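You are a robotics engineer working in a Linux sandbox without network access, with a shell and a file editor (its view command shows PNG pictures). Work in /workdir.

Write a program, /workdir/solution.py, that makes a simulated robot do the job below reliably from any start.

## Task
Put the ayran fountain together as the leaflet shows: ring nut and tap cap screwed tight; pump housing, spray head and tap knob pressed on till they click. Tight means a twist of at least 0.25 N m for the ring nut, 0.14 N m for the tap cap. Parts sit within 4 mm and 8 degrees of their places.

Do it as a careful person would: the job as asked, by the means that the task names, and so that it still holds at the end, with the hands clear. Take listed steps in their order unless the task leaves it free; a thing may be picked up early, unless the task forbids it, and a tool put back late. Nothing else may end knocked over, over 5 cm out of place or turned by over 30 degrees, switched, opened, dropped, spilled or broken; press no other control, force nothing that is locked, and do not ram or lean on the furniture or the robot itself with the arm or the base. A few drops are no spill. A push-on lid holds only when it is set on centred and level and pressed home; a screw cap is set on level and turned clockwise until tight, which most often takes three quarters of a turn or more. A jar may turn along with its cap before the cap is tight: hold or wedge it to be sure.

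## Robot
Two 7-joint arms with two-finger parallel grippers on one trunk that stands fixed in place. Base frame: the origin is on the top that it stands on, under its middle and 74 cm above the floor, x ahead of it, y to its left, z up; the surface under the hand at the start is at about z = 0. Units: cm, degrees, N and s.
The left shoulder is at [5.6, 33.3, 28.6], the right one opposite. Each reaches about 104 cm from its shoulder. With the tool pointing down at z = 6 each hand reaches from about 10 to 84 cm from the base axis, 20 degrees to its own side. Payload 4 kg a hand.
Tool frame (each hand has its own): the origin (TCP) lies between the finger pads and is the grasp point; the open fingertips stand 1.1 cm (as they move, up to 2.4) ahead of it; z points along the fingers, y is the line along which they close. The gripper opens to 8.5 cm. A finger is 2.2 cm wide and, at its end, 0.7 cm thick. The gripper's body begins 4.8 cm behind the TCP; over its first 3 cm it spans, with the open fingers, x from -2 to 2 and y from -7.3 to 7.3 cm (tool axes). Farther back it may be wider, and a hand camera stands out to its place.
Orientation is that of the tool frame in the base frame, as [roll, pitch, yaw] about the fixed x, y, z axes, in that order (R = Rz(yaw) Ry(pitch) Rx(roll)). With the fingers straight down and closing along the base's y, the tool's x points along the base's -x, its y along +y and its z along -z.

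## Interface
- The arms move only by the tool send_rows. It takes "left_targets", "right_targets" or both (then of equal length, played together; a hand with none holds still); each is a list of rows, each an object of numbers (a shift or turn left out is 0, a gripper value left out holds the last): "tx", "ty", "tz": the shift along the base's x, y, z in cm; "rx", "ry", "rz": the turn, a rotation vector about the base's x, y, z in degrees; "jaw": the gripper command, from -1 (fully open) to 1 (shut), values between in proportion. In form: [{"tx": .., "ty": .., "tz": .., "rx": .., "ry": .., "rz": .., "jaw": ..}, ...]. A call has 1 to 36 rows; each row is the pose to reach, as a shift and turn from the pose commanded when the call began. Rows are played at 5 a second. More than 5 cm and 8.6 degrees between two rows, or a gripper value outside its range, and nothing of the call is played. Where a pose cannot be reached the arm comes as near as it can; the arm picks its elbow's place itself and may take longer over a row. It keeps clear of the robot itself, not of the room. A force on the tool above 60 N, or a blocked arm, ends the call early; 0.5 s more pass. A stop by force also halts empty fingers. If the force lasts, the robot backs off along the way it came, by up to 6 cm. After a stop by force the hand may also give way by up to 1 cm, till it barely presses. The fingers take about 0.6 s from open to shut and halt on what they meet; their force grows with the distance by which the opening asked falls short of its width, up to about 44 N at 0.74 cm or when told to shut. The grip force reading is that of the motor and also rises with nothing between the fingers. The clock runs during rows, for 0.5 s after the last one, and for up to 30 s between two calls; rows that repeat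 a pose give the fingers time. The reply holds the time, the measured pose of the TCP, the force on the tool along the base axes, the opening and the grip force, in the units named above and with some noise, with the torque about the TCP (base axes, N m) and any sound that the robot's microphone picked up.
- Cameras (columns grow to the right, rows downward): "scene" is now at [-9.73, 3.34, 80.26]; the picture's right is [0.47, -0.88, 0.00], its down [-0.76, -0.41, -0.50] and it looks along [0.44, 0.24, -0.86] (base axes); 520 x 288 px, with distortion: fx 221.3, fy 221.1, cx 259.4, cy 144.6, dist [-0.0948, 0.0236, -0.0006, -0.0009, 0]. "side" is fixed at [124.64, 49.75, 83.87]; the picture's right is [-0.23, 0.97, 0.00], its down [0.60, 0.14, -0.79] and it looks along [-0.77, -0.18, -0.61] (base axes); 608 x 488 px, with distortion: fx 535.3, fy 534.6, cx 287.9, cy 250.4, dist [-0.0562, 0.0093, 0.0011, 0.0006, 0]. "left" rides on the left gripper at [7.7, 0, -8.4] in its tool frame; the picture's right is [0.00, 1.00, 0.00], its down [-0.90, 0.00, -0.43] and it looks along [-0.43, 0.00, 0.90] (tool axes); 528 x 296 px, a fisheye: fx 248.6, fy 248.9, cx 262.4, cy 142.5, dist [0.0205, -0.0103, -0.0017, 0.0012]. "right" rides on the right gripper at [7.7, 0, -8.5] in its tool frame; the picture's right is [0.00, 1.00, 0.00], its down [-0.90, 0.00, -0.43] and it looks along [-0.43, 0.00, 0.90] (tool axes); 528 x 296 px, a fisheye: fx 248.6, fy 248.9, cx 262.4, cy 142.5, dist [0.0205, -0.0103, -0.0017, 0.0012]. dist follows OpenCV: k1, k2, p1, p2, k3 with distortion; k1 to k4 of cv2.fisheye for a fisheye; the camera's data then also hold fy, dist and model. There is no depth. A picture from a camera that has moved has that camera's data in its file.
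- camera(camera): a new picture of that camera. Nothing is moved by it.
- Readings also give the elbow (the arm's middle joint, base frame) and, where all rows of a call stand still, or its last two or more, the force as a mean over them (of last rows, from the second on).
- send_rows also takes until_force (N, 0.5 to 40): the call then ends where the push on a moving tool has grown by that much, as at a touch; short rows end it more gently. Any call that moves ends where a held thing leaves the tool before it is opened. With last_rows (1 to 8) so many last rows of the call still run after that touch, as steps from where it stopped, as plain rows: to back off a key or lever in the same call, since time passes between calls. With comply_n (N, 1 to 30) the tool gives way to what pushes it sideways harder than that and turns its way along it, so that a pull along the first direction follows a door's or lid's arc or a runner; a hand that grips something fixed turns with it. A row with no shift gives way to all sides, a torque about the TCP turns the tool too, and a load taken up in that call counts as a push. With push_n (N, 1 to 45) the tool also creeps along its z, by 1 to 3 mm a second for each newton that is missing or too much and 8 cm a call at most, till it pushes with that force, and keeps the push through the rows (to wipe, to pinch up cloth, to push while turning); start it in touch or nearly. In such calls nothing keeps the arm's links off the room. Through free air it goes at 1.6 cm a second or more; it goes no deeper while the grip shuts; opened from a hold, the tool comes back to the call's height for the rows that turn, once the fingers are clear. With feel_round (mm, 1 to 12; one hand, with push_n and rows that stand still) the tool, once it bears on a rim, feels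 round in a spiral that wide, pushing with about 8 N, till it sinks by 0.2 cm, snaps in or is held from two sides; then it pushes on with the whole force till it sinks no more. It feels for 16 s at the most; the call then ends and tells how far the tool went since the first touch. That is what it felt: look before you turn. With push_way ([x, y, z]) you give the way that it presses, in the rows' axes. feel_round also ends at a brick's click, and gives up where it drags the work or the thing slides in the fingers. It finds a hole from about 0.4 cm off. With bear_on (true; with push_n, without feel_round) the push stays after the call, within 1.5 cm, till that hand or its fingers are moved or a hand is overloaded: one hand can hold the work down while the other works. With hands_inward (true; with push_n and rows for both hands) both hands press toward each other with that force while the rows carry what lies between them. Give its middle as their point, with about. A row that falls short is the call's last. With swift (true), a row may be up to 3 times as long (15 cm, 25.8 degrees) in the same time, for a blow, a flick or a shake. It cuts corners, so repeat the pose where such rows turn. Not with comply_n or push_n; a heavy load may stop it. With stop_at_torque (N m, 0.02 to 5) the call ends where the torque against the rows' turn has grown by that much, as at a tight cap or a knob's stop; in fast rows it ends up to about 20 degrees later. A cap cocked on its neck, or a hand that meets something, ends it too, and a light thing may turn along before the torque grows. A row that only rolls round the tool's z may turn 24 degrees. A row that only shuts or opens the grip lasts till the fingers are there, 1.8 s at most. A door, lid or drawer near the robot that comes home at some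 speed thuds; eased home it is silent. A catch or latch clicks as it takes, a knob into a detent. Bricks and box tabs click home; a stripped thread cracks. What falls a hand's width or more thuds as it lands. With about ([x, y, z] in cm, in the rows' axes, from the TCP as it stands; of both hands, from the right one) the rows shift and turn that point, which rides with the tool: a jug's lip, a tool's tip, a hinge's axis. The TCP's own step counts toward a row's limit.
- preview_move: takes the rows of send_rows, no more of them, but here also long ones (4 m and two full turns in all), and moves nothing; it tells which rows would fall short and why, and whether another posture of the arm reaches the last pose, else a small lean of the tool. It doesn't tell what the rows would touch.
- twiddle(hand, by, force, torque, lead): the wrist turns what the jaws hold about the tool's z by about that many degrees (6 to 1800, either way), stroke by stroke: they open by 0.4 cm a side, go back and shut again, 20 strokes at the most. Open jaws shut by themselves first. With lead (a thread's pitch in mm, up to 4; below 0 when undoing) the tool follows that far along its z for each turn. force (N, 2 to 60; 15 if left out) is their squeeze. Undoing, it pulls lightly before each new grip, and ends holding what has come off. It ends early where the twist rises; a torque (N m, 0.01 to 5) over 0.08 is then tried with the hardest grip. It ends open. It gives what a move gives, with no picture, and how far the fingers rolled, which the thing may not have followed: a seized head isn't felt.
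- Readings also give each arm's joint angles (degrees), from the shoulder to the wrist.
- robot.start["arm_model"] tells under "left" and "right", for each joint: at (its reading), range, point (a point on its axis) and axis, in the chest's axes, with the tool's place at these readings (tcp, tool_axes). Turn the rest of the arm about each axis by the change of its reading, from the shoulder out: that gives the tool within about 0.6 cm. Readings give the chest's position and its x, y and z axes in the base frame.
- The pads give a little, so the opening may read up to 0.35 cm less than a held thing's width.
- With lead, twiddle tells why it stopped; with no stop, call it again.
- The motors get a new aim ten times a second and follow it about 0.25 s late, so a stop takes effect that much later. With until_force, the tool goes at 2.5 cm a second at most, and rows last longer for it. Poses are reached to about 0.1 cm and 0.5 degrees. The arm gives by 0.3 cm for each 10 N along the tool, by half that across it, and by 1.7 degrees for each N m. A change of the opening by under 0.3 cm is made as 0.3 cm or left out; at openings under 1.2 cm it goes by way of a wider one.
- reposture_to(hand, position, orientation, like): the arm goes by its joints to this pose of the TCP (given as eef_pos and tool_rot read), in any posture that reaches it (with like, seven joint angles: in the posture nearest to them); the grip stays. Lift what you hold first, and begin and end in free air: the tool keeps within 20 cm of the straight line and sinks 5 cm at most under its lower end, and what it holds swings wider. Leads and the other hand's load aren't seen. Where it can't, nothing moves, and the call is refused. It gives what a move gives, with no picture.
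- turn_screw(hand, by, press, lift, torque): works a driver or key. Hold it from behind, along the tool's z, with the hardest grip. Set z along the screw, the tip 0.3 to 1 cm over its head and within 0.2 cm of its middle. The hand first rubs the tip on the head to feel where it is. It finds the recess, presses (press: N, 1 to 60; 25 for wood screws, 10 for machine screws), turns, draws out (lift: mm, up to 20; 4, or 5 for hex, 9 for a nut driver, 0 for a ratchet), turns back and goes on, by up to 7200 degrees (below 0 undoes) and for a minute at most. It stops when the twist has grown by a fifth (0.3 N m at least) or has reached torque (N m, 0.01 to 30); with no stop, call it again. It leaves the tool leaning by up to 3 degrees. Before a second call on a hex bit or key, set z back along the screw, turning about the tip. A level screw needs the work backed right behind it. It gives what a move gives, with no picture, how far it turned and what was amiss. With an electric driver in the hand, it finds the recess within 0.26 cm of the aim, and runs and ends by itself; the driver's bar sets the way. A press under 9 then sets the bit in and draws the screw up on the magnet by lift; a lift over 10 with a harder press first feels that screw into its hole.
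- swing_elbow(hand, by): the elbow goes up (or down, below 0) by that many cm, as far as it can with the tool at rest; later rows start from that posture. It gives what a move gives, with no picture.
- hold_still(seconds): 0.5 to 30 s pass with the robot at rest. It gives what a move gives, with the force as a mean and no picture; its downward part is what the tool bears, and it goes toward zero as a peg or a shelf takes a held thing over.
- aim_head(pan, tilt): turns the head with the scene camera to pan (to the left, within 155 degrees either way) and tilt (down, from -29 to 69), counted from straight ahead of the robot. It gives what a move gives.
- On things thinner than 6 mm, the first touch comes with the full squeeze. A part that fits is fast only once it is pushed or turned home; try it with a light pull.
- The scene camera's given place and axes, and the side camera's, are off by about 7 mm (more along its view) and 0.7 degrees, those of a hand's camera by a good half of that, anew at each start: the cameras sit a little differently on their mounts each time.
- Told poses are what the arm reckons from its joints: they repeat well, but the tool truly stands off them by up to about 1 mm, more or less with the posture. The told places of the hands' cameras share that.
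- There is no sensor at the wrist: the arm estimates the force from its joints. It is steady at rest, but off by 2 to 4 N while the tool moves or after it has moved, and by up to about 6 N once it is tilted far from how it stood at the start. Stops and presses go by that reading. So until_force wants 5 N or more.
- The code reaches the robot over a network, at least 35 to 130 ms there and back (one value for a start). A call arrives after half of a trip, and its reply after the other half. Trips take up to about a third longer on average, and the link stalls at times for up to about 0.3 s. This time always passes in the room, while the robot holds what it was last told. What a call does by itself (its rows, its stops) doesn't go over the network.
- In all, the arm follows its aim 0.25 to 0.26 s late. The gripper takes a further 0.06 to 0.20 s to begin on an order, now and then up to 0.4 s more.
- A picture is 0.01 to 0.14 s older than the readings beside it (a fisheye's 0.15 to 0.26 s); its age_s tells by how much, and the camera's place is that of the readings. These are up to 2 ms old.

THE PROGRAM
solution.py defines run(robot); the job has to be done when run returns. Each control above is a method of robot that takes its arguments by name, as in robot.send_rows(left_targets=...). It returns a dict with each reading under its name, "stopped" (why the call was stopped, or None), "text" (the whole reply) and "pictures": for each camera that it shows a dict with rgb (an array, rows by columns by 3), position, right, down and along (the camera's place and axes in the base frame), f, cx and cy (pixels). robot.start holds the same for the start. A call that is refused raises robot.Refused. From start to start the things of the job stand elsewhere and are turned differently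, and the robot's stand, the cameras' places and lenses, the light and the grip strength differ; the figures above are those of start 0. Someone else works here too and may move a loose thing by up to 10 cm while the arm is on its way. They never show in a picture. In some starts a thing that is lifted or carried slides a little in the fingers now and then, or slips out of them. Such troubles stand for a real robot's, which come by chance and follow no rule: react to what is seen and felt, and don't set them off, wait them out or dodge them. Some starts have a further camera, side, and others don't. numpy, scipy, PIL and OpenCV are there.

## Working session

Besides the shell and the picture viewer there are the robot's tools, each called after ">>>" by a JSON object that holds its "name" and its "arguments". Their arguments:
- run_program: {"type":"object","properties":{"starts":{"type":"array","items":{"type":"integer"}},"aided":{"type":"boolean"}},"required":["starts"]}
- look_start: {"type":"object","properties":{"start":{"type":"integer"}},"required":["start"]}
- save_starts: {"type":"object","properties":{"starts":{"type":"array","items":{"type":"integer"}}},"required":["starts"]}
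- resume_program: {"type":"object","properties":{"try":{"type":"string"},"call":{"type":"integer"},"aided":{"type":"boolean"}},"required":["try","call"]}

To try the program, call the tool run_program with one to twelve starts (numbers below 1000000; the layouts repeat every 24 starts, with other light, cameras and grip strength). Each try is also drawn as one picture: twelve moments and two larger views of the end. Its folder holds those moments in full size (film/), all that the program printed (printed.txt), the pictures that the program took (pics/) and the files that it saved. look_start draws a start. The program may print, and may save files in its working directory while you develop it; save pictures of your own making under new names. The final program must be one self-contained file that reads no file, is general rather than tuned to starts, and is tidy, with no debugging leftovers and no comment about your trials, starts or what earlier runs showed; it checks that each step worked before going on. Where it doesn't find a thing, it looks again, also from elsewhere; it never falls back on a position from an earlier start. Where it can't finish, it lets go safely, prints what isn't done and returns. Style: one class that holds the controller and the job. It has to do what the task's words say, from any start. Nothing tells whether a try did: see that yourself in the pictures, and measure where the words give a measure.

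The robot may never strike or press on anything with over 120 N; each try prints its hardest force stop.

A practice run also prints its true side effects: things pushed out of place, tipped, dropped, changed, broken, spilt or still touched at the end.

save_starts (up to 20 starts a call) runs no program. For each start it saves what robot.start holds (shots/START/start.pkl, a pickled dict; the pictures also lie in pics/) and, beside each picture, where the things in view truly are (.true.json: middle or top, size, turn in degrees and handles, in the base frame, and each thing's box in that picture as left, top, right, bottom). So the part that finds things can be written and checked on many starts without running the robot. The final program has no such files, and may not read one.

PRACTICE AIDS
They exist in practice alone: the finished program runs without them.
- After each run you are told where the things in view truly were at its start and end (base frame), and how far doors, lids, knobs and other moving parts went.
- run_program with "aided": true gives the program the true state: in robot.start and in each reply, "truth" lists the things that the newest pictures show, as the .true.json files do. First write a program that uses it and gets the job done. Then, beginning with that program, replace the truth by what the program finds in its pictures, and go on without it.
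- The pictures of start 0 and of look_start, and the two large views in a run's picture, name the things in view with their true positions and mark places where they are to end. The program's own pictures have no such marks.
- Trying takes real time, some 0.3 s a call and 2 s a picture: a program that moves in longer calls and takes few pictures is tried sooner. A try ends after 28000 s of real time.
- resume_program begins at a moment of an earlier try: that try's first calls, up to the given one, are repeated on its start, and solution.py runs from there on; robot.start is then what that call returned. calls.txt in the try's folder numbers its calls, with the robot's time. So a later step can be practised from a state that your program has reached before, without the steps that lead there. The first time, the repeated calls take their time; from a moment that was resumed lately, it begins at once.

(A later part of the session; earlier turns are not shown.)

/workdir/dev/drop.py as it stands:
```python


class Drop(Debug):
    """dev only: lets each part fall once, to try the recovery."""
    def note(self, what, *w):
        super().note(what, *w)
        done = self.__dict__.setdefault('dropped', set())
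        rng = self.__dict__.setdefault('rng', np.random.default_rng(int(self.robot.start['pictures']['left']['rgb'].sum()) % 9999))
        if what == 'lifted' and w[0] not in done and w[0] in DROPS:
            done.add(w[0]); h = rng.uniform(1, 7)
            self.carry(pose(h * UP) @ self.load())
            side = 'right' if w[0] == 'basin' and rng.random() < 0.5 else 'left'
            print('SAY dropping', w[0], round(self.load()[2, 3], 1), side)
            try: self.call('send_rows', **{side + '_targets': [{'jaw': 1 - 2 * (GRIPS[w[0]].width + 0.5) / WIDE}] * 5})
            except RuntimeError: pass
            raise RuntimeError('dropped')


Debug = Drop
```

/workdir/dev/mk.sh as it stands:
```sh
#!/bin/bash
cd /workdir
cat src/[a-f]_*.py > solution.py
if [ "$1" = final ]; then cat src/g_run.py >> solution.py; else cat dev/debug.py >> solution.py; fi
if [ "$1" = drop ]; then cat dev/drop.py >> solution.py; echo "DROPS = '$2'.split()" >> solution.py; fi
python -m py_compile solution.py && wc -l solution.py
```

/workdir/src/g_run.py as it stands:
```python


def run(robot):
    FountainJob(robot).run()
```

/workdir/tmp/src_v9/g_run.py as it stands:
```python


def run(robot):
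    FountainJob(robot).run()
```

```bash
cd /workdir && sed -n 290,570p src/f_job.py
```

```text
    def effort(self, name, grip, hands):
        """How hard it is to take a fallen part, or to leave it, at each pose of the hand; endless where it can't be done."""
        spheres, costs = np.vstack([hand_spheres(grip.opening), hand_spheres(grip.width)]), np.full(len(hands), np.inf)
        able = (hands[:, 2, 2] > 0.4) & (tip_height(hands, grip.opening, grip.width) > 0) & (strain(hands, 'left') < 10)
        if able.any():
            costs[able] = sum(self.awkwardness(pose(rise * UP) @ hands[able], spheres, skip=(name,), backs=backs)
                              for rise, backs in ((0, (0, 3, 8)), (3, (0, 6))))
        return costs

    def plan_righting(self, name, may_shift):
        """The easiest way to get a fallen part nearer to upright: the grip, its turn, the hand's pose in its frame, and its new pose.

        With may_shift it may instead be laid down at a handier place, as a rod has to be that leans on something.
        """
        lying, rests, takes = self.things[name], rests_of(name), []
        tilt, level = round(tilt_of(lying)), np.degrees(np.arctan2(lying[2, 1], lying[2, 0]))
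        turns = pose(yaw=(0, 180) if name in TURNS else level + np.arange(0, 360, 15))
        if name in RODS:
            aims = [0] if tilt < 30 else [0] * (tilt == rests[1]) + [rests[1]] * (may_shift or tilt != rests[1])
        else:
            aims = [aim for aim in (20, *rests) if -15 < tilt - aim < 112 and (may_shift or aim < max(tilt - 25, 21))]
        for aim in aims:
            places = self.free_places(name, aim)
            later = aim / 15 + np.linalg.norm(places[:, :2, 3] - lying[:2, 3], axis=1) / 100 + ramp(places[:, 0, 3], 35, 50)
            if aim > 20:
                later += np.min([self.effort(name, grip, places @ hold) for grip, hold in righting_holds(name, aim, max(aim - 90, 0), (9,))
                                 if grip.height > 4 or name not in RODS], 0)
            for grip, hold in righting_holds(name, tilt, aim):
                costs = self.effort(name, grip, lying @ turns @ hold) + abs(grip.lean - 5) / 20 + self.dice.random() / 2
                if costs.min() < 12:
                    takes.append((costs.min() + later.min(), grip, turns[costs.argmin()], hold, places, later - later.min()))
        best, best_cost = None, 50
        for cost, grip, turn, hold, places, later in sorted(takes, key=lambda take: take[0]):
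            if cost > best_cost - 1:
                break
            some = np.argsort(later + strain(places @ hold, 'left'))[:40]
            costs = cost + later[some] + self.effort(name, grip, places[some] @ hold)
            if costs.min() < best_cost:
                best, best_cost = (grip, turn, hold, places[some[costs.argmin()]]), costs.min()
        self.note('righting', name, tilt, 'cost', round(best_cost, 1), 'least', len(takes) and round(min(take[0] for take in takes), 1), best and (round(tilt_of(best[3])), best[0].height, best[0].lean, self.effort(name, best[0], (lying @ best[1] @ best[2])[None]).round(1), stance(lying @ best[1] @ best[2], 'left').round(), stance(best[3] @ best[2], 'left').round()))
        return best

    def nudge(self, name):
        """Pushes a part out of a spot that is too tight for the fingers, with their shut tips, and tells whether it could."""
        frame, spheres = self.things[name], hand_spheres(0)
        body = into_base(frame, skin(name))

        def stroke(rows):  # rows of [the fingertips' stance, the way that they push]
            return pose(rows[:, :3], *rows[:, 3:6].T) @ pose(tip_reach(0) * UP), 5 * heading(rows[:, 6])

        def own_gap(hands):
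            return (gap(SHAPES[name], into_frame(frame, spread_over(hands, spheres[:, :3]))) - spheres[:, 3]).min(1)

        def cost(rows):
            hands, shifts = stroke(rows)
            faults = [0.25 - tip_height(hands, 0, 0), 0.6 + own_gap(pose(shifts / 3) @ hands),
                      *(0.15 - own_gap(hands @ pose(back * UP)) for back in (0, 1.5, 4))]
            costs = 200 * np.maximum(faults, 0).sum(0)
            for share, softness in ((0, 0.3), (0.5, 0.5), (1, 1.5)):
                rooms = self.room(body + (0.2 + 0.5 * share) * shifts[:, None], (name,)).min(1)
                costs += 20 * np.exp(-rooms / softness) + self.awkwardness(pose(share * shifts) @ hands, spheres, skip=(name,), backs=(0, 5))
            return costs
        ways = self.dice.uniform(0, 360, 1500)
        rows = np.c_[self.dice.choice(body, len(ways)) - 1.5 * heading(ways), self.dice.normal(0, (360, 15, 15), (len(ways), 3)), ways]
        least, row = self.breed(cost, rows, (1, 1, 0.5, 30, 12, 12, 20), (1, 0.8, 0.6, 0.5, 0.4, 0.3, 0.2, 0.1, 0.1))
        self.note('nudge', name, least.round(1), row.round(1))
        if least > 80:
            return False
        (hand,), (shift,) = stroke(row[None])
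        self.travel(hand @ pose(6 * UP), width=0)
        if not self.glide(hand, 0.5, touch=8):
            self.glide(pose(shift) @ hand, 0.4, touch=10)
        self.glide(self.hand() @ pose(6 * UP), 1.0, touch=15)
        return True

    def move(self, name, grip, turn, hold, place):
        """Takes a fallen part and leaves it in a new pose."""
        self.things[name] = self.things[name] @ turn
        self.travel(self.things[name] @ hold @ pose(6 * UP), width=grip.opening)
        self.pick(name, grip, hold)
        self.hover(pose(3 * UP) @ place)
        self.lower(place, 1.0)
        self.let_go(place)

    def set_right(self, name):
        """Stands a part up if it has fallen over, by up to a quarter turn for each grip."""
        for count in range(6):
            if tilt_of(self.things[name]) < 1:
                return
            plan = self.plan_righting(name, count < 3)
            if plan:
                self.move(name, *plan)
            elif not self.nudge(name):
                raise RuntimeError('there is no room for the fingers where it lies')
            self.find_again(name)
        raise RuntimeError('it would not stay upright')

    # ------------------------------------------------------------------ the basin

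    def handle_holds(self, frames, side, handles):
        """How hard it is for a hand to hold the basin at these poses by these handles, either way round, and those holds."""
        grip = GRIPS['basin']
        holds = np.concatenate([pose((0, SIDES[handle] * grip.aside, grip.height + tip_reach(grip.width)), [-90, 90]) for handle in handles])
        costs = [self.awkwardness(frames @ hold, self.bulk(grip.opening), side, ('basin',), (0, 5)) for hold in holds]
        return np.transpose(costs) + 0.5 * np.arange(len(holds)), holds

    def grip_basin(self, sides, goal):
        """Grips the basin with both hands or with one, in the way that is easiest here and at the goal."""
        basin, goals = self.things['basin'], {}
        for side in sides:
            costs, holds = self.handle_holds(np.array([basin, goal]), side, [side] if len(sides) == 2 else SIDES)
            goals[side] = basin @ holds[costs.sum(0).argmin()]
            self.travel(goals[side] @ pose(5 * UP), side, GRIPS['basin'].opening)
        self.close_on('basin', GRIPS['basin'], goals)

    def handier_place(self):
        """A pose near the basin's own at which both arms reach its handles much better, if there is one."""
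        moves = np.array(list(product((0, 3, 6, -3), (0, 3, 6, -3, -6), (0, 15, 30, -15, -30))))
        frames = self.things['basin'] @ pose(moves * [1, 1, 0], moves[:, 2])
        costs = sum(self.handle_holds(frames, side, [side])[0].min(1) for side in SIDES)
        costs += np.exp(-self.gaps(frames, self.bulk(0, 'basin', np.eye(4))[len(hand_spheres(0)):], ('basin',)).min(1) / 0.5) * 20
        costs += np.linalg.norm(moves * [1, 1, 0.2], axis=1) / 2
        self.note('handier', moves[costs.argmin()], costs[0].round(1), costs.min().round(1))
        return frames[costs.argmin()] if costs.min() < costs[0] - 1 else None

    def take_basin(self):
        """Picks the basin up with both hands, after the left has drawn it to where the right can reach it."""
        for _ in range(4):
            views = self.tour(self.things['basin'] @ pose([(3, 4, 20), (3, -4, 20), (0, 0, 22)], [-270, -90, -180]))
            seen = self.sighted('basin', self.things['basin'], views)
            if seen is None:
                self.find_again('basin')
                continue
            self.things['basin'] = seen
            handier = self.handier_place()
            if handier is None:
                break
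            self.grip_basin(['left'], handier)
            self.carry(handier, 0.5)
            self.let_go(handier)
        else:
            raise RuntimeError('it would not stay in sight and reach')
        self.grip_basin(SIDES, self.seat('basin') @ pose(STEPS['basin'].rest * UP))
        self.carry(seen @ pose(2 * UP), 0.5)
        self.note('lifted', 'basin')
        return np.eye(4)

    # ------------------------------------------------------------------ making a part fast

    def over(self, name, height, width, turn=0):
        """The easiest pose of an upright hand, turned by about that much, with its fingertips that high over a part's foot."""
        yaws = np.arange(0, 360, 15)
        hands = pose(self.things[name][:3, 3] + (height + tip_reach(width)) * UP, yaws)
        costs = self.awkwardness(hands, self.bulk(width), skip=(name,), backs=(0, 5))
        turns = abs((yaws - angles(self.hand())[0] + 180) % 360 - 180)
        return hands[(costs + abs(turns - turn) / 200).argmin()]

    def screw(self, name):
        """Turns a part clockwise till it is tight."""
        grip, (twist, squeeze, lead) = GRIPS[name], SCREWS[name]
        goal = self.over(name, grip.height, grip.width)
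        self.travel(goal @ pose(4 * UP), width=grip.width + 0.8)
        if self.glide(goal, 0.4, touch=8):
            raise RuntimeError('the fingers met something on their way to it')
        for _ in range(6):
            reply = self.call('twiddle', hand='left', by=720, force=squeeze, torque=twist, lead=lead)
            self.note('twiddle', name, reply['stopped'], reply.get('fingers rolled'), reply.get('strokes'), self.here().round(2))
            if 'torque asked for' in (reply['stopped'] or ''):
                break
            self.glide(pose((*goal[:2, 3], self.hand()[2, 3]), angles(self.hand())[0]))
        else:
            raise RuntimeError('it did not get tight')
        self.glide(self.hand() @ pose(4 * UP), 1.0)

    def press(self, name):
        """Presses a part home with the fingertips, each push harder and across the last, and feels that it is there."""
        step = STEPS[name]
        for count, force in enumerate(CLICK_PUSHES if name in CLICKS else PUSHES):
            goal = self.over(name, step.felt, step.apart, 90 if count else 0)
            self.travel(goal @ pose(2.5 * UP), width=step.apart)
            deep = pose((step.home - self.things[name][2, 3] - 2.0) * UP) @ goal
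            for push in (7, force):
                self.glide(deep, 0.2, touch=push)
                height = self.hand()[2, 3] - tip_reach(self.now['left_width']) - step.felt
                self.note('pressed', name, push, round(height - step.home, 2), self.heard, self.now['left_width'])
                if height < step.home + 0.2 and self.clicked(name):
                    break
            self.glide(goal @ pose(2.5 * UP), 1.0, width=step.apart + 0.8)
            if height < step.home + 0.2 and self.clicked(name):
                return
        raise RuntimeError('it would not go home')

    def clicked(self, name):
        """Whether a part that has to click has done so, and has not sprung off since."""
        return name not in CLICKS or self.heard.rfind('snap') > self.heard.rfind('pop')

    def confirm(self, name):
        """Sees that a part stands in its place."""
        step = STEPS[name]
        expected = self.seat(name) @ pose(step.home * UP)
        self.things[name] = expected
        if name == 'basin':
            views = self.tour(expected @ pose([(3, 0, 15), (12, 0, 12)], [-90, -180]))
        elif name in TURNS:
            views = [self.look_from(self.hand() @ pose(4 * UP))]
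        else:
            top = max(solid.z1 for solid in SHAPES[name])
            views = [self.look_from(self.over(name, max(top, step.entry - step.home) + 3, 4), 4)]
        seen = self.sighted(name, expected, views, roam=0.5)
        if seen is None or apart(seen, expected) > 0.5:
            raise RuntimeError('it does not stand in its place')
        self.things[name] = seen

    # ------------------------------------------------------------------ the job

    def free_hands(self):
        """Sets down what the hands hold, where it came from, and draws them back empty."""
        held = self.held
        if held and all(self.grips(held.grip, side) for side in held.goals):
            self.hover(pose(4 * UP) @ held.origin)
            self.lower(held.origin, 1.0)
            self.let_go(held.origin)
        elif held:
            self.things[held.name], self.held = pose(self.load()[:3, 3] * [1, 1, 0], angles(self.load())[0]), None
            for side in sorted(held.goals, key=lambda side: self.grips(held.grip, side)):
                if self.grips(held.grip, side):
                    self.glide(pose((self.hand(side) - held.goals[side])[2, 3] * UP) @ held.goals[side], 1.0, side)
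                    self.glide(held.goals[side], 0.4, side, touch=20)
                self.open_and_rise(held.grip.opening, [side])
        else:
            for side in SIDES:
                if self.hand(side)[2, 3] < 36:
                    self.open_and_rise(max(self.now[f'{side}_width'], 0) + 0.8, [side])

    def fit_part(self, name):
        """Does one step of the leaflet."""
        unsure, self.unsure, self.hindmost = self.unsure, False, self.homes[:, 0].min()
        if (unsure or name == 'basin') and not all(map(self.fountain_stays, self.overlook([(*self.things['fountain'][:2, 3], -180)]))):
            self.find_again(self.landmark())
        if name not in self.placed and (unsure or name not in self.things) and not self.found_on_seat(name):
            self.find_again(name)
        if name not in self.placed:
            self.put(name, self.take_basin() if name == 'basin' else self.take(name))
        if name in SCREWS:
            self.screw(name)
        if STEPS[name].felt:
            self.press(name)
        self.confirm(name)

    def persist(self, step, *arguments):
        """Does a step, afresh each time that something goes wrong, and tells whether it got done."""
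        for attempt in range(ATTEMPTS):
            try:
                if attempt:
                    self.free_hands()
                step(*arguments)
                return True
            except (RuntimeError, self.robot.Refused) as trouble:
                self.say(': '.join([*arguments, str(trouble)]))
                self.unsure = True
        return False

    def say(self, words):
        print(words)

    def run(self):
        left = list(STEPS)
        if self.persist(self.survey):
            while left and self.persist(self.fit_part, left[0]):
                left.pop(0)
        self.persist(self.free_hands)
        print('Not done: ' + ', '.join(left) if left else 'The fountain is put together.')
```

```bash
cd /workdir && dev/mk.sh
```

```text
1561 solution.py
```

>>> {"name": "run_program", "arguments": {"starts": [324,325,326,327,328,329,330,331,332,333,334,335]}}

```text
start 324: the program ran to its end; ended at 1155 s after 491 calls; force stops 0; side effects: none; picture: runs/059_start324/film.png
truly, at the start (base frame, cm): ayran fountain middle [30.7, 29.7, 9.4], turned 92.0 degrees; drip tray middle [49.9, 42.9, 1.1], turned 83.0 degrees; drip grid middle [48.0, 58.9, 1.0], turned 96.0 degrees; basin gasket middle [39.0, 44.5, 0.4], turned 90.0 degrees; copper basin middle [34.9, -3.1, 3.0], turned 61.0 degrees; impeller middle [40.1, 62.9, 0.9], turned 109.0 degrees; riser tube middle [26.5, 45.7, 5.8], turned 79.0 degrees; froth dish middle [25.9, 63.7, 1.7], turned 90.0 degrees; tap piston middle [27.5, 51.2, 4.6], turned 79.0 degrees; ring nut middle [37.1, 53.0, 0.8], turned 106.0 degrees; pump housing middle [38.4, 73.4, 2.6], turned 75.0 degrees; spray head middle [26.8, 73.1, 1.4], turned 92.0 degrees; tap cap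 middle [47.4, 69.7, 0.8], turned 78.0 degrees; tap knob middle [47.1, 75.8, 1.2], turned 71.0 degrees; leaflet middle [4.6, 66.8, 13.3], turned 107.0 degrees; drying block middle [27.0, 48.5, 1.4], turned 79.0 degrees
truly, at the end (base frame, cm): ayran fountain middle [30.7, 29.7, 9.4], turned 92.0 degrees; drip tray middle [41.0, 30.1, 2.3], turned 92.0 degrees; drip grid middle [41.1, 30.1, 3.6], turned 92.0 degrees; basin gasket middle [26.2, 29.4, 13.9], turned 1.0 degrees; copper basin middle [28.8, 29.6, 17.3], turned 92.0 degrees; impeller middle [26.2, 29.4, 17.8], turned 55.0 degrees; riser tube middle [26.2, 29.4, 24.6], turned 62.0 degrees; froth dish middle [26.2, 29.4, 25.1], turned 33.0 degrees; tap piston middle [41.0, 30.1, 19.0], turned 62.0 degrees; ring nut middle [26.2, 29.5, 15.5], turned 49.0 degrees; pump housing middle [26.2, 29.5, 18.9], turned 13.0 degrees; spray head middle [26.2, 29.4, 30.0], turned -50.0 degrees; tap cap middle [40.9, 30.2, 19.7], turned 53.0 degrees; tap knob middle [41.0, 30.1, 23.1], turned 27.0 degrees; drying block middle [27.0, 48.5, 1.4], turned 79.0 degrees

start 325: the program ran to its end; ended at 1049 s after 432 calls; force stops 0; side effects: none; picture: runs/059_start325/film.png
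truly, at the start (base frame, cm): ayran fountain middle [29.3, 26.2, 9.4], turned 76.0 degrees; drip tray middle [49.5, 45.4, 1.1], turned 84.0 degrees; drip grid middle [49.1, 58.2, 1.0], turned 91.0 degrees; basin gasket middle [39.0, 44.5, 0.4], turned 90.0 degrees; copper basin middle [39.9, -4.8, 3.0], turned 93.0 degrees; impeller middle [40.5, 60.2, 0.9], turned 112.0 degrees; riser tube middle [28.2, 46.3, 5.8], turned 121.0 degrees; froth dish middle [28.4, 62.6, 1.7], turned 78.0 degrees; tap piston middle [25.3, 51.1, 4.6], turned 121.0 degrees; ring nut middle [40.4, 52.3, 0.8], turned 87.0 degrees; pump housing middle [35.6, 73.2, 2.6], turned 114.0 degrees; spray head middle [24.9, 74.9, 1.4], turned 72.0 degrees; tap cap middle [47.9, 69.8, 0.8], turned 73.0 degrees; tap knob middle [48.4, 76.6, 1.2], turned 114.0 degrees; drying block middle [26.7, 48.7, 1.4], turned 121.0 degrees; leaflet middle [7.4, 67.3, 13.3], turned 94.0 degrees
truly, at the end (base frame, cm): ayran fountain middle [29.3, 26.2, 9.4], turned 76.0 degrees; drip tray middle [39.3, 23.7, 2.3], turned 77.0 degrees; drip grid middle [39.4, 23.6, 3.6], turned 77.0 degrees; basin gasket middle [25.0, 27.2, 13.9], turned 61.0 degrees; copper basin middle [27.5, 26.6, 17.3], turned 76.0 degrees; impeller middle [25.0, 27.3, 17.8], turned 57.0 degrees; riser tube middle [24.9, 27.3, 24.6], turned 61.0 degrees; froth dish middle [24.9, 27.2, 25.1], turned 8.0 degrees; tap piston middle [39.2, 23.7, 19.0], turned 60.0 degrees; ring nut middle [24.9, 27.2, 15.5], turned 14.0 degrees; pump housing middle [24.9, 27.2, 18.9], turned 42.0 degrees; spray head middle [24.9, 27.3, 30.0], turned 20.0 degrees; tap cap middle [39.2, 23.7, 19.7], turned 29.0 degrees; tap knob middle [39.2, 23.7, 23.1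], turned 54.0 degrees; drying block middle [26.8, 48.6, 1.4], turned 121.0 degrees

start 326: the program ran to its end; ended at 1038 s after 432 calls; force stops 0; side effects: none; picture: runs/059_start326/film.png
truly, at the start (base frame, cm): ayran fountain middle [31.4, 26.8, 9.4], turned 91.0 degrees; drip tray middle [48.5, 44.2, 1.1], turned 82.0 degrees; drip grid middle [50.8, 57.9, 1.0], turned 78.0 degrees; basin gasket middle [36.9, 43.1, 0.4], turned 93.0 degrees; copper basin middle [27.5, 0.1, 3.0], turned 83.0 degrees; impeller middle [37.9, 63.5, 0.9], turned 116.0 degrees; riser tube middle [26.5, 44.5, 5.8], turned 91.0 degrees; froth dish middle [28.6, 59.9, 1.7], turned 99.0 degrees; tap piston middle [26.4, 50.1, 4.6], turned 91.0 degrees; ring nut middle [39.4, 52.8, 0.8], turned 114.0 degrees; pump housing middle [39.1, 74.4, 2.6], turned 116.0 degrees; spray head middle [26.7, 72.2, 1.4], turned 84.0 degrees; tap cap middle [50.0, 66.4, 0.8], turned 102.0 degrees; tap knob middle [38.5, 81.1, 1.2], turned 71.0 degrees; drying block middle [26.5, 47.3, 1.4], turned 91.0 degrees
truly, at the end (base frame, cm): ayran fountain middle [31.4, 26.8, 9.4], turned 91.0 degrees; drip tray middle [41.7, 27.1, 2.3], turned 92.0 degrees; drip grid middle [41.7, 27.2, 3.6], turned 92.0 degrees; basin gasket middle [27.0, 26.6, 13.9], turned -11.0 degrees; copper basin middle [29.6, 26.7, 17.3], turned 91.0 degrees; impeller middle [26.9, 26.6, 17.8], turned 61.0 degrees; riser tube middle [26.9, 26.6, 24.6], turned -44.0 degrees; froth dish middle [27.0, 26.7, 25.1], turned 29.0 degrees; tap piston middle [41.7, 27.1, 19.0], turned 31.0 degrees; ring nut middle [26.9, 26.7, 15.5], turned 58.0 degrees; pump housing middle [26.9, 26.7, 18.9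], turned 44.0 degrees; spray head middle [26.9, 26.6, 30.0], turned 4.0 degrees; tap cap middle [41.7, 27.0, 19.7], turned 105.0 degrees; tap knob middle [41.8, 27.0, 23.1], turned -5.0 degrees; drying block middle [26.5, 47.3, 1.4], turned 91.0 degrees

start 327: the program ran to its end; ended at 1090 s after 466 calls; force stops 0; side effects: none; picture: runs/059_start327/film.png
truly, at the start (base frame, cm): ayran fountain middle [31.1, 23.2, 9.4], turned 91.0 degrees; drip tray middle [49.6, 43.3, 1.1], turned 101.0 degrees; drip grid middle [50.5, 60.8, 1.0], turned 75.0 degrees; basin gasket middle [37.4, 39.9, 0.4], turned 99.0 degrees; copper basin middle [25.0, -3.3, 3.0], turned 100.0 degrees; impeller middle [38.3, 61.2, 0.9], turned 81.0 degrees; riser tube middle [25.7, 44.8, 5.8], turned 122.0 degrees; froth dish middle [26.7, 61.7, 1.7], turned 79.0 degrees; tap piston middle [22.8, 49.5, 4.6], turned 122.0 degrees; ring nut middle [39.9, 54.0, 0.8], turned 83.0 degrees; pump housing middle [40.1, 70.5, 2.6], turned 81.0 degrees; spray head middle [28.6, 76.3, 1.4], turned 60.0 degrees; tap cap middle [47.7, 69.9, 0.8], turned 84.0 degrees; tap knob middle [40.3, 79.4, 1.2], turned 97.0 degrees; leaflet middle [0.8, 63.6, 13.3], turned 96.0 degrees; drying block middle [24.3, 47.2, 1.4], turned 122.0 degrees
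truly, at the end (base frame, cm): ayran fountain middle [31.1, 23.2, 9.4], turned 91.0 degrees; drip tray middle [41.3, 23.3, 2.3], turned 91.0 degrees; drip grid middle [41.3, 23.2, 3.6], turned 91.0 degrees; basin gasket middle [26.6, 23.1, 13.9], turned -16.0 degrees; copper basin middle [29.3, 23.1, 17.3], turned 91.0 degrees; impeller middle [26.6, 23.0, 17.8], turned 7.0 degrees; riser tube middle [26.6, 23.1, 24.6], turned 136.0 degrees; froth dish middle [26.5, 23.0, 25.1], turned -6.0 degrees; tap piston middle [41.4, 23.5, 19.0], turned 124.0 degrees; ring nut middle [26.6, 23.1, 15.5], turned -23.0 degrees; pump housing middle [26.6, 23.1, 18.9], turned 7.0 degrees; spray head middle [26.6, 23.1, 30.0], turned -39.0 degrees; tap cap middle [41.4, 23.4, 19.7], turned 37.0 degrees; tap knob middle [41.4, 23.5, 23.1], turned 25.0 degrees; drying block middle [24.3, 47.2, 1.4], turned 122.0 degrees

start 328: the program ran to its end; ended at 1213 s after 501 calls; force stops 0; side effects: none; picture: runs/059_start328/film.png
truly, at the start (base frame, cm): ayran fountain middle [32.6, 24.8, 9.4], turned 89.0 degrees; drip tray middle [49.3, 43.6, 1.1], turned 98.0 degrees; drip grid middle [46.4, 57.0, 1.0], turned 80.0 degrees; basin gasket middle [38.7, 41.8, 0.4], turned 89.0 degrees; copper basin middle [30.6, -3.3, 3.0], turned 75.0 degrees; impeller middle [42.1, 65.2, 0.9], turned 102.0 degrees; riser tube middle [28.6, 47.1, 5.8], turned 103.0 degrees; froth dish middle [28.5, 63.3, 1.7], turned 90.0 degrees; tap piston middle [27.3, 52.5, 4.6], turned 103.0 degrees; ring nut middle [38.1, 53.3, 0.8], turned 90.0 degrees; pump housing middle [40.1, 75.6, 2.6], turned 71.0 degrees; spray head middle [32.7, 77.5, 1.4], turned 82.0 degrees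; tap cap middle [52.6, 68.3, 0.8], turned 77.0 degrees; tap knob middle [47.8, 78.7, 1.2], turned 87.0 degrees; drying block middle [28.0, 49.8, 1.4], turned 103.0 degrees
truly, at the end (base frame, cm): ayran fountain middle [41.7, 22.1, 9.4], turned 90.0 degrees; drip tray middle [52.0, 22.3, 2.3], turned 91.0 degrees; drip grid middle [52.1, 22.3, 3.6], turned 91.0 degrees; basin gasket middle [37.3, 22.1, 13.9], turned 18.0 degrees; copper basin middle [39.9, 22.1, 17.3], turned 91.0 degrees; impeller middle [37.2, 22.1, 17.8], turned 51.0 degrees; riser tube middle [37.2, 22.1, 24.6], turned 46.0 degrees; froth dish middle [37.2, 22.1, 25.1], turned 31.0 degrees; tap piston middle [52.0, 22.3, 19.0], turned 45.0 degrees; ring nut middle [37.2, 22.1, 15.5], turned 31.0 degrees; pump housing middle [37.2, 22.1, 18.9], turned 6.0 degrees; spray head middle [37.2, 22.1, 30.0], turned 8.0 degrees; tap cap middle [52.0, 22.3, 19.7], turned 33.0 degrees; tap knob middle [52.0, 22.3, 23.1], turned 27.0 degrees

start 329: the program ran to its end; ended at 985 s after 418 calls; force stops 0; side effects: none; picture: runs/059_start329/film.png
truly, at the start (base frame, cm): ayran fountain middle [38.6, 24.7, 9.4], turned 89.0 degrees; drip tray middle [50.2, 47.0, 1.1], turned 91.0 degrees; drip grid middle [50.8, 60.1, 1.0], turned 91.0 degrees; basin gasket middle [37.7, 44.5, 0.4], turned 78.0 degrees; copper basin middle [32.0, -1.8, 3.0], turned 81.0 degrees; impeller middle [38.5, 62.4, 0.9], turned 83.0 degrees; riser tube middle [26.3, 44.8, 5.8], turned 116.0 degrees; froth dish middle [28.5, 61.8, 1.7], turned 85.0 degrees; tap piston middle [23.9, 49.8, 4.6], turned 116.0 degrees; ring nut middle [39.5, 55.5, 0.8], turned 84.0 degrees; pump housing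 middle [38.9, 71.2, 2.6], turned 75.0 degrees; spray head middle [30.0, 77.4, 1.4], turned 111.0 degrees; tap cap middle [52.4, 68.3, 0.8], turned 110.0 degrees; tap knob middle [49.8, 73.9, 1.2], turned 105.0 degrees; drying block middle [25.1, 47.3, 1.4], turned 116.0 degrees
truly, at the end (base frame, cm): ayran fountain middle [38.6, 24.7, 9.4], turned 89.0 degrees; drip tray middle [49.0, 24.4, 2.3], turned 89.0 degrees; drip grid middle [48.9, 24.4, 3.6], turned 89.0 degrees; basin gasket middle [34.2, 24.8, 13.9], turned 15.0 degrees; copper basin middle [36.9, 24.7, 17.3], turned 89.0 degrees; impeller middle [34.2, 24.7, 17.8], turned 22.0 degrees; riser tube middle [34.2, 24.8, 24.6], turned 90.0 degrees; froth dish middle [34.1, 24.7, 25.1], turned 14.0 degrees; tap piston middle [49.0, 24.5, 19.0], turned 59.0 degrees; ring nut middle [34.1, 24.8, 15.5], turned 5.0 degrees; pump housing middle [34.1, 24.8, 18.9], turned 6.0 degrees; spray head middle [34.2, 24.8, 30.0], turned 35.0 degrees; tap cap middle [49.0, 24.5, 19.7], turned 27.0 degrees; tap knob middle [49.0, 24.5, 23.1], turned 43.0 degrees

start 330: the program ran to its end; ended at 2376 s after 1047 calls; force stops 0; side effects: fountain knob on the floor; picture: runs/059_start330/film.png
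truly, at the start (base frame, cm): ayran fountain middle [36.2, 25.3, 9.4], turned 97.0 degrees; drip tray middle [49.4, 44.2, 1.1], turned 83.0 degrees; drip grid middle [49.0, 58.3, 1.0], turned 102.0 degrees; basin gasket middle [40.0, 47.6, 0.4], turned 111.0 degrees; copper basin middle [33.4, -6.0, 3.0], turned 74.0 degrees; impeller middle [38.3, 65.0, 0.9], turned 64.0 degrees; riser tube middle [31.2, 44.0, 5.8], turned 96.0 degrees; froth dish middle [29.3, 60.7, 1.7], turned 87.0 degrees; tap piston middle [30.6, 49.5, 4.6], turned 96.0 degrees; ring nut middle [39.8, 56.0, 0.8], turned 89.0 degrees; pump housing middle [40.5, 74.0, 2.6], turned 99.0 degrees; spray head middle [31.7, 75.4, 1.4], turned 60.0 degrees; tap cap middle [51.1, 67.1, 0.8], turned 107.0 degrees; tap knob middle [50.4, 73.4, 1.2], turned 96.0 degrees; drying block middle [30.9, 46.7, 1.4], turned 96.0 degrees
truly, at the end (base frame, cm): ayran fountain middle [36.2, 25.3, 9.4], turned 97.0 degrees; drip tray middle [46.4, 26.5, 2.3], turned 97.0 degrees; drip grid middle [46.5, 26.5, 3.6], turned 98.0 degrees; basin gasket middle [31.8, 24.7, 13.9], turned 76.0 degrees; copper basin middle [34.4, 25.1, 17.3], turned 97.0 degrees; impeller middle [31.8, 24.8, 17.8], turned -4.0 degrees; riser tube middle [31.8, 24.8, 24.6], turned 22.0 degrees; froth dish middle [31.8, 24.8, 25.1], turned 19.0 degrees; tap piston middle [46.5, 26.5, 19.0], turned 52.0 degrees; ring nut middle [31.8, 24.8, 15.5], turned 23.0 degrees; pump housing middle [31.8, 24.8, 18.9], turned 32.0 degrees; spray head middle [31.8, 24.8, 30.0], turned -21.0 degrees; tap cap middle [46.5, 26.6, 19.7], turned 52.0 degrees; tap knob middle [140.0, 126.0, -72.8], turned 100.0 degrees

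start 331: the program ran to its end; ended at 989 s after 408 calls; force stops 0; side effects: none; picture: runs/059_start331/film.png
truly, at the start (base frame, cm): ayran fountain middle [32.9, 26.3, 9.4], turned 77.0 degrees; drip tray middle [49.7, 46.1, 1.1], turned 82.0 degrees; drip grid middle [49.3, 56.8, 1.0], turned 92.0 degrees; basin gasket middle [40.1, 44.9, 0.4], turned 108.0 degrees; copper basin middle [38.5, -2.6, 3.0], turned 90.0 degrees; impeller middle [38.7, 62.0, 0.9], turned 93.0 degrees; riser tube middle [27.9, 43.6, 5.8], turned 76.0 degrees; froth dish middle [26.4, 64.1, 1.7], turned 89.0 degrees; tap piston middle [29.3, 49.0, 4.6], turned 76.0 degrees; ring nut middle [38.2, 54.0, 0.8], turned 77.0 degrees; pump housing middle [35.9, 71.2, 2.6], turned 101.0 degrees; spray head middle [23.5, 73.9, 1.4], turned 102.0 degrees; tap cap middle [47.0, 67.6, 0.8], turned 79.0 degrees; tap knob middle [50.8, 74.6, 1.2], turned 113.0 degrees; drying block middle [28.6, 46.3, 1.4], turned 76.0 degrees; leaflet middle [7.1, 68.0, 13.3], turned 85.0 degrees
truly, at the end (base frame, cm): ayran fountain middle [32.9, 26.4, 9.4], turned 77.0 degrees; drip tray middle [43.0, 24.0, 2.3], turned 77.0 degrees; drip grid middle [43.0, 24.0, 3.6], turned 77.0 degrees; basin gasket middle [28.6, 27.4, 13.9], turned 83.0 degrees; copper basin middle [31.3, 26.8, 17.3], turned 77.0 degrees; impeller middle [28.6, 27.4, 17.8], turned 31.0 degrees; riser tube middle [28.6, 27.4, 24.6], turned -79.0 degrees; froth dish middle [28.6, 27.4, 25.1], turned 20.0 degrees; tap piston middle [43.1, 24.2, 19.0], turned 18.0 degrees; ring nut middle [28.6, 27.4, 15.5], turned 1.0 degrees; pump housing middle [28.6, 27.4, 18.9], turned 31.0 degrees; spray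 head middle [28.6, 27.4, 30.0], turned 48.0 degrees; tap cap middle [43.1, 24.1, 19.7], turned -7.0 degrees; tap knob middle [43.1, 24.2, 23.1], turned 54.0 degrees; drying block middle [28.6, 46.3, 1.4], turned 76.0 degrees

start 332: the program ran to its end; ended at 1394 s after 607 calls; force stops 0; side effects: none; picture: runs/059_start332/film.png
truly, at the start (base frame, cm): ayran fountain middle [32.6, 25.5, 9.4], turned 79.0 degrees; drip tray middle [47.7, 45.1, 1.1], turned 76.0 degrees; drip grid middle [49.6, 56.6, 1.0], turned 73.0 degrees; basin gasket middle [34.4, 42.5, 0.4], turned 97.0 degrees; copper basin middle [32.4, -5.4, 3.0], turned 68.0 degrees; impeller middle [37.9, 64.2, 0.9], turned 101.0 degrees; riser tube middle [23.8, 43.1, 5.8], turned 109.0 degrees; froth dish middle [28.2, 59.0, 1.7], turned 97.0 degrees; tap piston middle [22.0, 48.4, 4.6], turned 109.0 degrees; ring nut middle [38.1, 55.8, 0.8], turned 85.0 degrees; pump housing middle [31.7, 71.8, 2.6], turned 97.0 degrees; spray head middle [23.5, 72.1, 1.4], turned 97.0 degrees; tap cap middle [48.0, 67.8, 0.8], turned 110.0 degrees; tap knob middle [45.2, 74.6, 1.2], turned 114.0 degrees; drying block middle [22.9, 45.8, 1.4], turned 109.0 degrees
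truly, at the end (base frame, cm): ayran fountain middle [32.6, 25.5, 9.4], turned 79.0 degrees; drip tray middle [42.7, 23.5, 2.3], turned 79.0 degrees; drip grid middle [42.8, 23.5, 3.6], turned 79.0 degrees; basin gasket middle [28.2, 26.4, 13.9], turned -34.0 degrees; copper basin middle [30.9, 25.8, 17.3], turned 79.0 degrees; impeller middle [28.2, 26.4, 17.8], turned 80.0 degrees; riser tube middle [28.2, 26.4, 24.6], turned 64.0 degrees; froth dish middle [28.1, 26.3, 25.1], turned 39.0 degrees; tap piston middle [42.7, 23.5, 19.0], turned 109.0 degrees; ring nut middle [28.2, 26.3, 15.5], turned 31.0 degrees; pump housing middle [28.2, 26.3, 18.9], turned 28.0 degrees; spray head middle [28.1, 26.4, 30.1], turned 45.0 degrees; tap cap middle [42.7, 23.5, 19.7], turned -59.0 degrees; tap knob middle [42.7, 23.5, 23.1], turned 57.0 degrees; drying block middle [22.9, 45.8, 1.4], turned 109.0 degrees

start 333: the program ran to its end; ended at 1140 s after 482 calls; force stops 0; side effects: none; picture: runs/059_start333/film.png
truly, at the start (base frame, cm): ayran fountain middle [35.6, 27.2, 9.4], turned 100.0 degrees; drip tray middle [47.0, 47.1, 1.1], turned 89.0 degrees; drip grid middle [51.8, 58.4, 1.0], turned 90.0 degrees; basin gasket middle [38.6, 44.2, 0.4], turned 87.0 degrees; copper basin middle [32.0, -3.9, 3.0], turned 98.0 degrees; impeller middle [43.1, 66.5, 0.9], turned 96.0 degrees; riser tube middle [27.3, 47.2, 5.8], turned 76.0 degrees; froth dish middle [29.1, 63.1, 1.7], turned 89.0 degrees; tap piston middle [28.6, 52.7, 4.6], turned 76.0 degrees; ring nut middle [37.6, 53.0, 0.8], turned 91.0 degrees; pump housing middle [32.1, 73.3, 2.6], turned 87.0 degrees; spray head middle [24.3, 74.8, 1.4], turned 97.0 degrees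; tap cap middle [45.1, 60.8, 0.8], turned 88.0 degrees; tap knob middle [43.4, 75.0, 1.2], turned 129.0 degrees; drying block middle [27.9, 49.9, 1.4], turned 76.0 degrees; leaflet middle [2.8, 63.2, 13.3], turned 97.0 degrees
truly, at the end (base frame, cm): ayran fountain middle [35.6, 27.2, 9.4], turned 100.0 degrees; drip tray middle [45.7, 29.0, 2.3], turned 100.0 degrees; drip grid middle [45.5, 28.9, 3.6], turned 101.0 degrees; basin gasket middle [31.2, 26.4, 13.9], turned 35.0 degrees; copper basin middle [33.8, 27.0, 17.3], turned 101.0 degrees; impeller middle [31.2, 26.5, 17.8], turned -10.0 degrees; riser tube middle [31.2, 26.5, 24.6], turned -4.0 degrees; froth dish middle [31.1, 26.5, 25.1], turned 11.0 degrees; tap piston middle [45.8, 29.2, 19.0], turned 27.0 degrees; ring nut middle [31.2, 26.4, 15.5], turned 51.0 degrees; pump housing middle [31.2, 26.4, 19.0], turned 5.0 degrees; spray head middle [31.2, 26.5, 30.0], turned 36.0 degrees; tap cap middle [45.7, 29.2, 19.7], turned 63.0 degrees; tap knob middle [45.9, 29.1, 23.1], turned 81.0 degrees; drying block middle [27.9, 49.9, 1.4], turned 76.0 degrees

start 334: the program ran to its end; ended at 1315 s after 561 calls; force stops 0; side effects: none; picture: runs/059_start334/film.png
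truly, at the start (base frame, cm): ayran fountain middle [31.4, 26.4, 9.4], turned 80.0 degrees; drip tray middle [47.7, 44.4, 1.1], turned 88.0 degrees; drip grid middle [49.1, 60.1, 1.0], turned 69.0 degrees; basin gasket middle [38.2, 44.6, 0.4], turned 99.0 degrees; copper basin middle [32.6, -5.6, 3.0], turned 69.0 degrees; impeller middle [39.2, 63.6, 0.9], turned 104.0 degrees; riser tube middle [29.5, 46.8, 5.8], turned 112.0 degrees; froth dish middle [24.8, 62.8, 1.7], turned 86.0 degrees; tap piston middle [27.4, 52.0, 4.6], turned 112.0 degrees; ring nut middle [39.3, 54.8, 0.8], turned 73.0 degrees; pump housing middle [38.7, 72.5, 2.6], turned 84.0 degrees; spray head middle [24.6, 74.0, 1.4], turned 85.0 degrees; tap cap middle [45.9, 69.9, 0.8], turned 79.0 degrees; tap knob middle [40.3, 80.6, 1.2], turned 77.0 degrees; leaflet middle [8.1, 62.4, 13.3], turned 90.0 degrees; drying block middle [28.5, 49.4, 1.4], turned 112.0 degrees
truly, at the end (base frame, cm): ayran fountain middle [31.4, 26.4, 9.4], turned 80.0 degrees; drip tray middle [41.5, 24.5, 2.3], turned 80.0 degrees; drip grid middle [41.6, 24.6, 3.6], turned 80.0 degrees; basin gasket middle [27.0, 27.2, 13.9], turned 42.0 degrees; copper basin middle [29.6, 26.7, 17.3], turned 80.0 degrees; impeller middle [27.0, 27.2, 17.8], turned 34.0 degrees; riser tube middle [26.9, 27.2, 24.6], turned 50.0 degrees; froth dish middle [27.0, 27.3, 25.1], turned 21.0 degrees; tap piston middle [41.5, 24.5, 19.0], turned 68.0 degrees; ring nut middle [26.9, 27.2, 15.5], turned 24.0 degrees; pump housing middle [26.9, 27.2, 18.9], turned 24.0 degrees; spray head middle [26.9, 27.2, 30.0], turned -8.0 degrees; tap cap middle [41.5, 24.5, 19.7], turned 33.0 degrees; tap knob middle [41.6, 24.4, 23.1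], turned 20.0 degrees; drying block middle [28.4, 49.4, 1.4], turned 112.0 degrees

start 335: the program ran to its end; ended at 1057 s after 439 calls; force stops 0; side effects: none; picture: runs/059_start335/film.png
truly, at the start (base frame, cm): ayran fountain middle [35.7, 27.5, 9.4], turned 91.0 degrees; drip tray middle [48.8, 46.0, 1.1], turned 92.0 degrees; drip grid middle [50.4, 57.3, 1.0], turned 100.0 degrees; basin gasket middle [40.8, 43.3, 0.4], turned 97.0 degrees; copper basin middle [36.1, -2.2, 3.0], turned 80.0 degrees; impeller middle [41.2, 64.7, 0.9], turned 79.0 degrees; riser tube middle [31.4, 41.8, 5.8], turned 93.0 degrees; froth dish middle [27.8, 60.6, 1.7], turned 76.0 degrees; tap piston middle [31.1, 47.4, 4.6], turned 93.0 degrees; ring nut middle [40.7, 53.9, 0.8], turned 81.0 degrees; pump housing middle [39.4, 76.0, 2.6], turned 109.0 degrees; spray head middle [27.9, 77.4, 1.4], turned 71.0 degrees; tap cap middle [47.6, 69.3, 0.8], turned 56.0 degrees; tap knob middle [50.0, 75.9, 1.2], turned 112.0 degrees; leaflet middle [5.1, 66.4, 13.3], turned 74.0 degrees; drying block middle [31.3, 44.6, 1.4], turned 93.0 degrees
truly, at the end (base frame, cm): ayran fountain middle [35.7, 27.5, 9.4], turned 91.0 degrees; drip tray middle [45.9, 27.6, 2.3], turned 91.0 degrees; drip grid middle [46.1, 27.5, 3.6], turned 90.0 degrees; basin gasket middle [31.2, 27.5, 13.9], turned 66.0 degrees; copper basin middle [33.8, 27.5, 17.3], turned 90.0 degrees; impeller middle [31.2, 27.4, 17.8], turned 20.0 degrees; riser tube middle [31.1, 27.4, 24.6], turned 51.0 degrees; froth dish middle [31.2, 27.4, 25.1], turned 23.0 degrees; tap piston middle [45.9, 27.6, 19.0], turned 31.0 degrees; ring nut middle [31.2, 27.4, 15.5], turned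 19.0 degrees; pump housing middle [31.2, 27.4, 18.9], turned 51.0 degrees; spray head middle [31.1, 27.4, 30.0], turned 19.0 degrees; tap cap middle [45.9, 27.6, 19.7], turned -23.0 degrees; tap knob middle [45.9, 27.6, 23.1], turned 57.0 degrees; drying block middle [31.3, 44.6, 1.4], turned 93.0 degrees
```

```bash
cd /workdir; for r in runs/059_*; do echo "== $r"; grep -E "SAY|passed its limit|Traceback|put together|Not done" $r/log.txt | cut -c1-220; done
```

```text
== runs/059_start324
[146] SAY basin: it slipped out of the fingers | widths 3.96 0.0 hand [  38.2    8.6   21.3 -118.7    0.8   -0.1] true None
[359] SAY head: it slipped out of the fingers | widths 0.0 5.05 hand [  26.8   73.2   19.4 -125.1   -0.1    0.1] true None
The fountain is put together.
== runs/059_start325
The fountain is put together.
== runs/059_start326
The fountain is put together.
== runs/059_start327
[135] SAY basin: it is not between the fingers | widths 6.05 5.99 hand [  20.2    7.9    5.6 -259.9    0.    -0. ] true None
The fountain is put together.
== runs/059_start328
[62] SAY tray: the fountain has been moved | widths 0.32 8.52 hand [  46.1   20.3   19.7 -180.1  -13.3   -0.3] true None
The fountain is put together.
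== runs/059_start329
The fountain is put together.
== runs/059_start330
[363] SAY cap: it slipped out of the fingers | widths 0.0 5.01 hand [  51.    67.2   10.5 -119.7   -0.2    0. ] true None
[441] SAY knob: it slipped out of the fingers | widths 0.0 5.01 hand [  53.2   62.3   22.  -146.3   -0.    -0.2] true None
[519] SAY knob: the knob is nowhere to be seen | widths 8.52 5.01 hand [  28.6   42.6   24.3 -269.9   -0.2   -0.2] true None
[593] SAY knob: the fingers did not close on it | widths 0.0 5.01 hand [  13.7   80.4    3.5 -207.5  -19.4  -12.8] true None
[691] SAY knob: the knob is nowhere to be seen | widths 8.52 5.01 hand [  27.8   49.6   10.4 -240.2   -0.3   -0.2] true None
[781] SAY knob: the knob is nowhere to be seen | widths 8.52 5.01 hand [  27.8   49.6   10.4 -210.3   -0.3   -0.1] true None
[875] SAY knob: the knob is nowhere to be seen | widths 8.52 5.01 hand [  27.7   51.    10.4 -209.7    0.1   -0.3] true None
[971] SAY knob: the knob is nowhere to be seen | widths 8.52 5.01 hand [  31.5   52.2   10.4 -270.    -0.1    0.1] true None
[1047] SAY knob: the knob is nowhere to be seen | widths 8.52 5.01 hand [  30.   -14.    36.  -179.9    0.    -0.2] true None
Not done: knob
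== runs/059_start331
The fountain is put together.
== runs/059_start332
[211] SAY impeller: it slipped out of the fingers | widths 0.0 4.99 hand [  38.4   46.3   23.  -147.1    0.6   -0.4] true None
[406] SAY cap: it slipped out of the fingers | widths 0.0 4.99 hand [  49.1   37.1   26.4 -180.4    0.2   -0.1] true None
[473] SAY cap: the left hand did not get where it was sent | widths 4.73 4.99 hand [ 65.5  59.8  18.2 -75.4  44.7   2.3] true None
The fountain is put together.
== runs/059_start333
[238] SAY housing: it is not between the fingers | widths 4.32 5.04 hand [  32.    73.2    5.7 -120.     0.    -0.1] true None
The fountain is put together.
== runs/059_start334
[317] SAY head: it slipped out of the fingers | widths 0.12 5.0 hand [  32.4   59.5   24.4 -153.7    0.4   -0.3] true None
The fountain is put together.
== runs/059_start335
[99] SAY gasket: it is not between the fingers | widths 2.0 8.51 hand [  40.2   45.6    2.6 -164.4    0.     0.1] true None
The fountain is put together.
```

```bash
cd /workdir && awk '/==== knob/{f=1} f' runs/059_start330/log.txt | grep -v travel | cut -c1-260 | head -60
```

```text
[425] ==== knob t=1023.6
[425] plan knob [0.  2.3 4.5 4.5 2.3] [0. 0. 0.]
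[430] sighted knob p118 sup 1.00 shift [ 0.06 -0.02] 
[434] sighted knob p119 sup 0.94 shift [-0.04 -0.03] 
[435] gripped knob p120 w 2.37 stance [  50.4   73.4    2.8 -135.8    0.1    0.2] belief [ 0.03 -0.04 -2.82] F [-0.2, 0.6, 1.6]
[437] lifted knob p121 w 2.37 stance [  50.4   73.4    5.8 -135.8    0.1    0.2] belief [ 0.03 -0.04 -2.82] F [1.0, 0.3, -0.2]
[440] send_rows stopped: stopped in row 9 (left hand): the held thing left the tool; the commanded pose is now the measured one | heard thud, thud, thud
[441] SAY knob: it slipped out of the fingers | widths 0.0 5.01 hand [  53.2   62.3   22.  -146.3   -0.    -0.2] true None
[442] send_rows stopped: None | heard thud
[443] ==== knob t=1051.8
[445] sighted basin p123 sup 0.77 shift [-0.01 -0.01] 
[452]    cand knob [33.2 14.8] 0.14 0.0
[452]    cand knob [39.6 13.2] 0.11 0.0
[452]       lie [(0, 1.2, 0.16, 7), (90, 1.2, 0.14, 2), (180, 1.2, 0.0, -2), (90, 1.2, 0.0, -4)]
[452]    cand knob [30.  52.8] 0.11 0.16
[452]       lie [(90, 1.2, 0.17, 2), (90, 1.2, 0.08, -1), (180, 1.2, 0.0, -2), (0, 1.2, 0.06, -5)]
[452]    cand knob [34.4 48.4] 0.1 0.17
[452]    cand knob [38.   8.8] 0.1 0.0
[452]    cand knob [24.   5.2] 0.1 0.0
[452]    cand knob [26.   9.6] 0.1 0.0
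[452]       lie [(90, 1.2, 0.34, 14), (90, 1.2, 0.13, 5), (0, 1.2, 0.0, -2), (180, 1.2, 0.0, -3)]
[452]    cand knob [23.6 98. ] 0.09 0.34
[452]    cand knob [35.2 10.8] 0.09 0.0
[452]    cand knob [35.6 28.4] 0.08 0.0
[482]       lie [(90, 1.2, 0.29, 11), (180, 1.2, 0.43, 7), (0, 1.2, 0.26, 2), (90, 1.2, 0.25, 0)]
[482]    cand knob [26.8 49.2] 0.16 0.29
[482]       lie [(90, 1.2, 0.23, -3), (90, 1.2, 0.15, -6), (0, 1.2, 0.16, -7), (180, 1.2, 0.21, -13)]
[482]    cand knob [27.2 47.2] 0.15 0.23
[482]       lie [(90, 1.2, 0.24, 8), (90, 1.2, 0.32, 3), (0, 1.2, 0.2, -4), (180, 1.2, 0.31, -5)]
[482]    cand knob [27.6 43.6] 0.14 0.24
[482]       lie [(90, 1.2, 0.36, -3), (0, 1.2, 0.11, -19), (180, 1.2, 0.18, -24), (90, 1.2, 0.18, -27)]
[482]    cand knob [10.  29.2] 0.07 0.36
[482]       lie [(90, 1.2, 0.2, -3), (90, 1.2, 0.13, -14), (0, 1.2, 0.15, -16), (180, 1.2, 0.14, -25)]
[482]    cand knob [34.4 48. ] 0.06 0.2
[482]       lie [(90, 1.2, 0.0, -2), (180, 1.2, 0.0, -4), (0, 1.2, 0.0, -5), (90, 1.2, 0.21, -8)]
[482]    cand knob [30.4 53.2] 0.06 0.0
[482]       lie [(180, 1.2, 0.0, 0), (90, 1.2, 0.19, -3), (0, 1.2, 0.0, -7), (90, 1.2, 0.12, -17)]
[482]    cand knob [31.6 40.4] 0.05 0.0
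[482]       lie [(180, 1.2, 0.49, 11), (0, 1.2, 0.44, 3), (90, 1.2, 0.43, 3), (90, 1.2, 0.39, -1)]
[482]    cand knob [13.2 83.2] 0.05 0.49
[482]       lie [(180, 1.2, 0.45, 6), (0, 1.2, 0.46, 4), (90, 1.2, 0.43, 2), (90, 1.2, 0.39, 0)]
[482]    cand knob [13.2 80.8] 0.05 0.45
[482]       lie [(0, 1.2, 0.44, 3), (180, 1.2, 0.4, 1), (90, 1.2, 0.37, -2), (90, 1.2, 0.28, -10)]
[482]    cand knob [12.8 73.6] 0.05 0.44
[490]       lie [(68, 2.2, 0.42, 6), (115, 1.3, 0.48, 6), (90, 1.2, 0.12, 1), (90, 1.2, 0.0, 0)]
[490] inspected knob p137 support 0.00 tilt 68 at [29.47 51.03  0.  ]
[508]       lie [(90, 1.2, 0.48, 14), (90, 1.2, 0.24, 7), (0, 1.2, 0.3, 3), (180, 1.2, 0.34, -4)]
[508]    cand knob [27.6 43.6] 0.12 0.48
[518]       lie [(88, 1.2, 0.49, 19), (180, 1.2, 0.44, 18), (90, 1.2, 0.0, -2), (90, 1.2, 0.0, -5)]
[518] inspected knob p148 support 0.00 tilt 88 at [29.99 43.15  0.  ]
[518]       lie [(90, 1.2, 0.42, 2), (90, 1.2, 0.0, -4), (180, 1.2, 0.13, -10), (0, 1.2, 0.17, -11)]
[518]    cand knob [34.4 47.6] 0.06 0.42
[518]       lie [(90, 1.2, 0.37, -2), (0, 1.2, 0.23, -10), (90, 1.2, 0.23, -24), (180, 1.2, 0.17, -29)]
[518]    cand knob [10.4 29.6] 0.06 0.37
[518]       lie [(180, 1.2, 0.0, 0), (90, 1.2, 0.24, 0), (0, 1.2, 0.0, -3), (90, 1.2, 0.16, -11)]
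[518]    cand knob [31.6 40.4] 0.05 0.0
[518]       lie [(90, 1.2, 0.54, 10), (0, 1.2, 0.46, 4), (90, 1.2, 0.39, -1), (180, 1.2, 0.37, -4)]
[518]    cand knob [13.2 83.6] 0.05 0.54
[518]       lie [(90, 1.2, 0.51, 12), (0, 1.2, 0.57, 12), (90, 1.2, 0.44, 4), (180, 1.2, 0.41, 1)]
[518]    cand knob [13.2 81.2] 0.05 0.51
```

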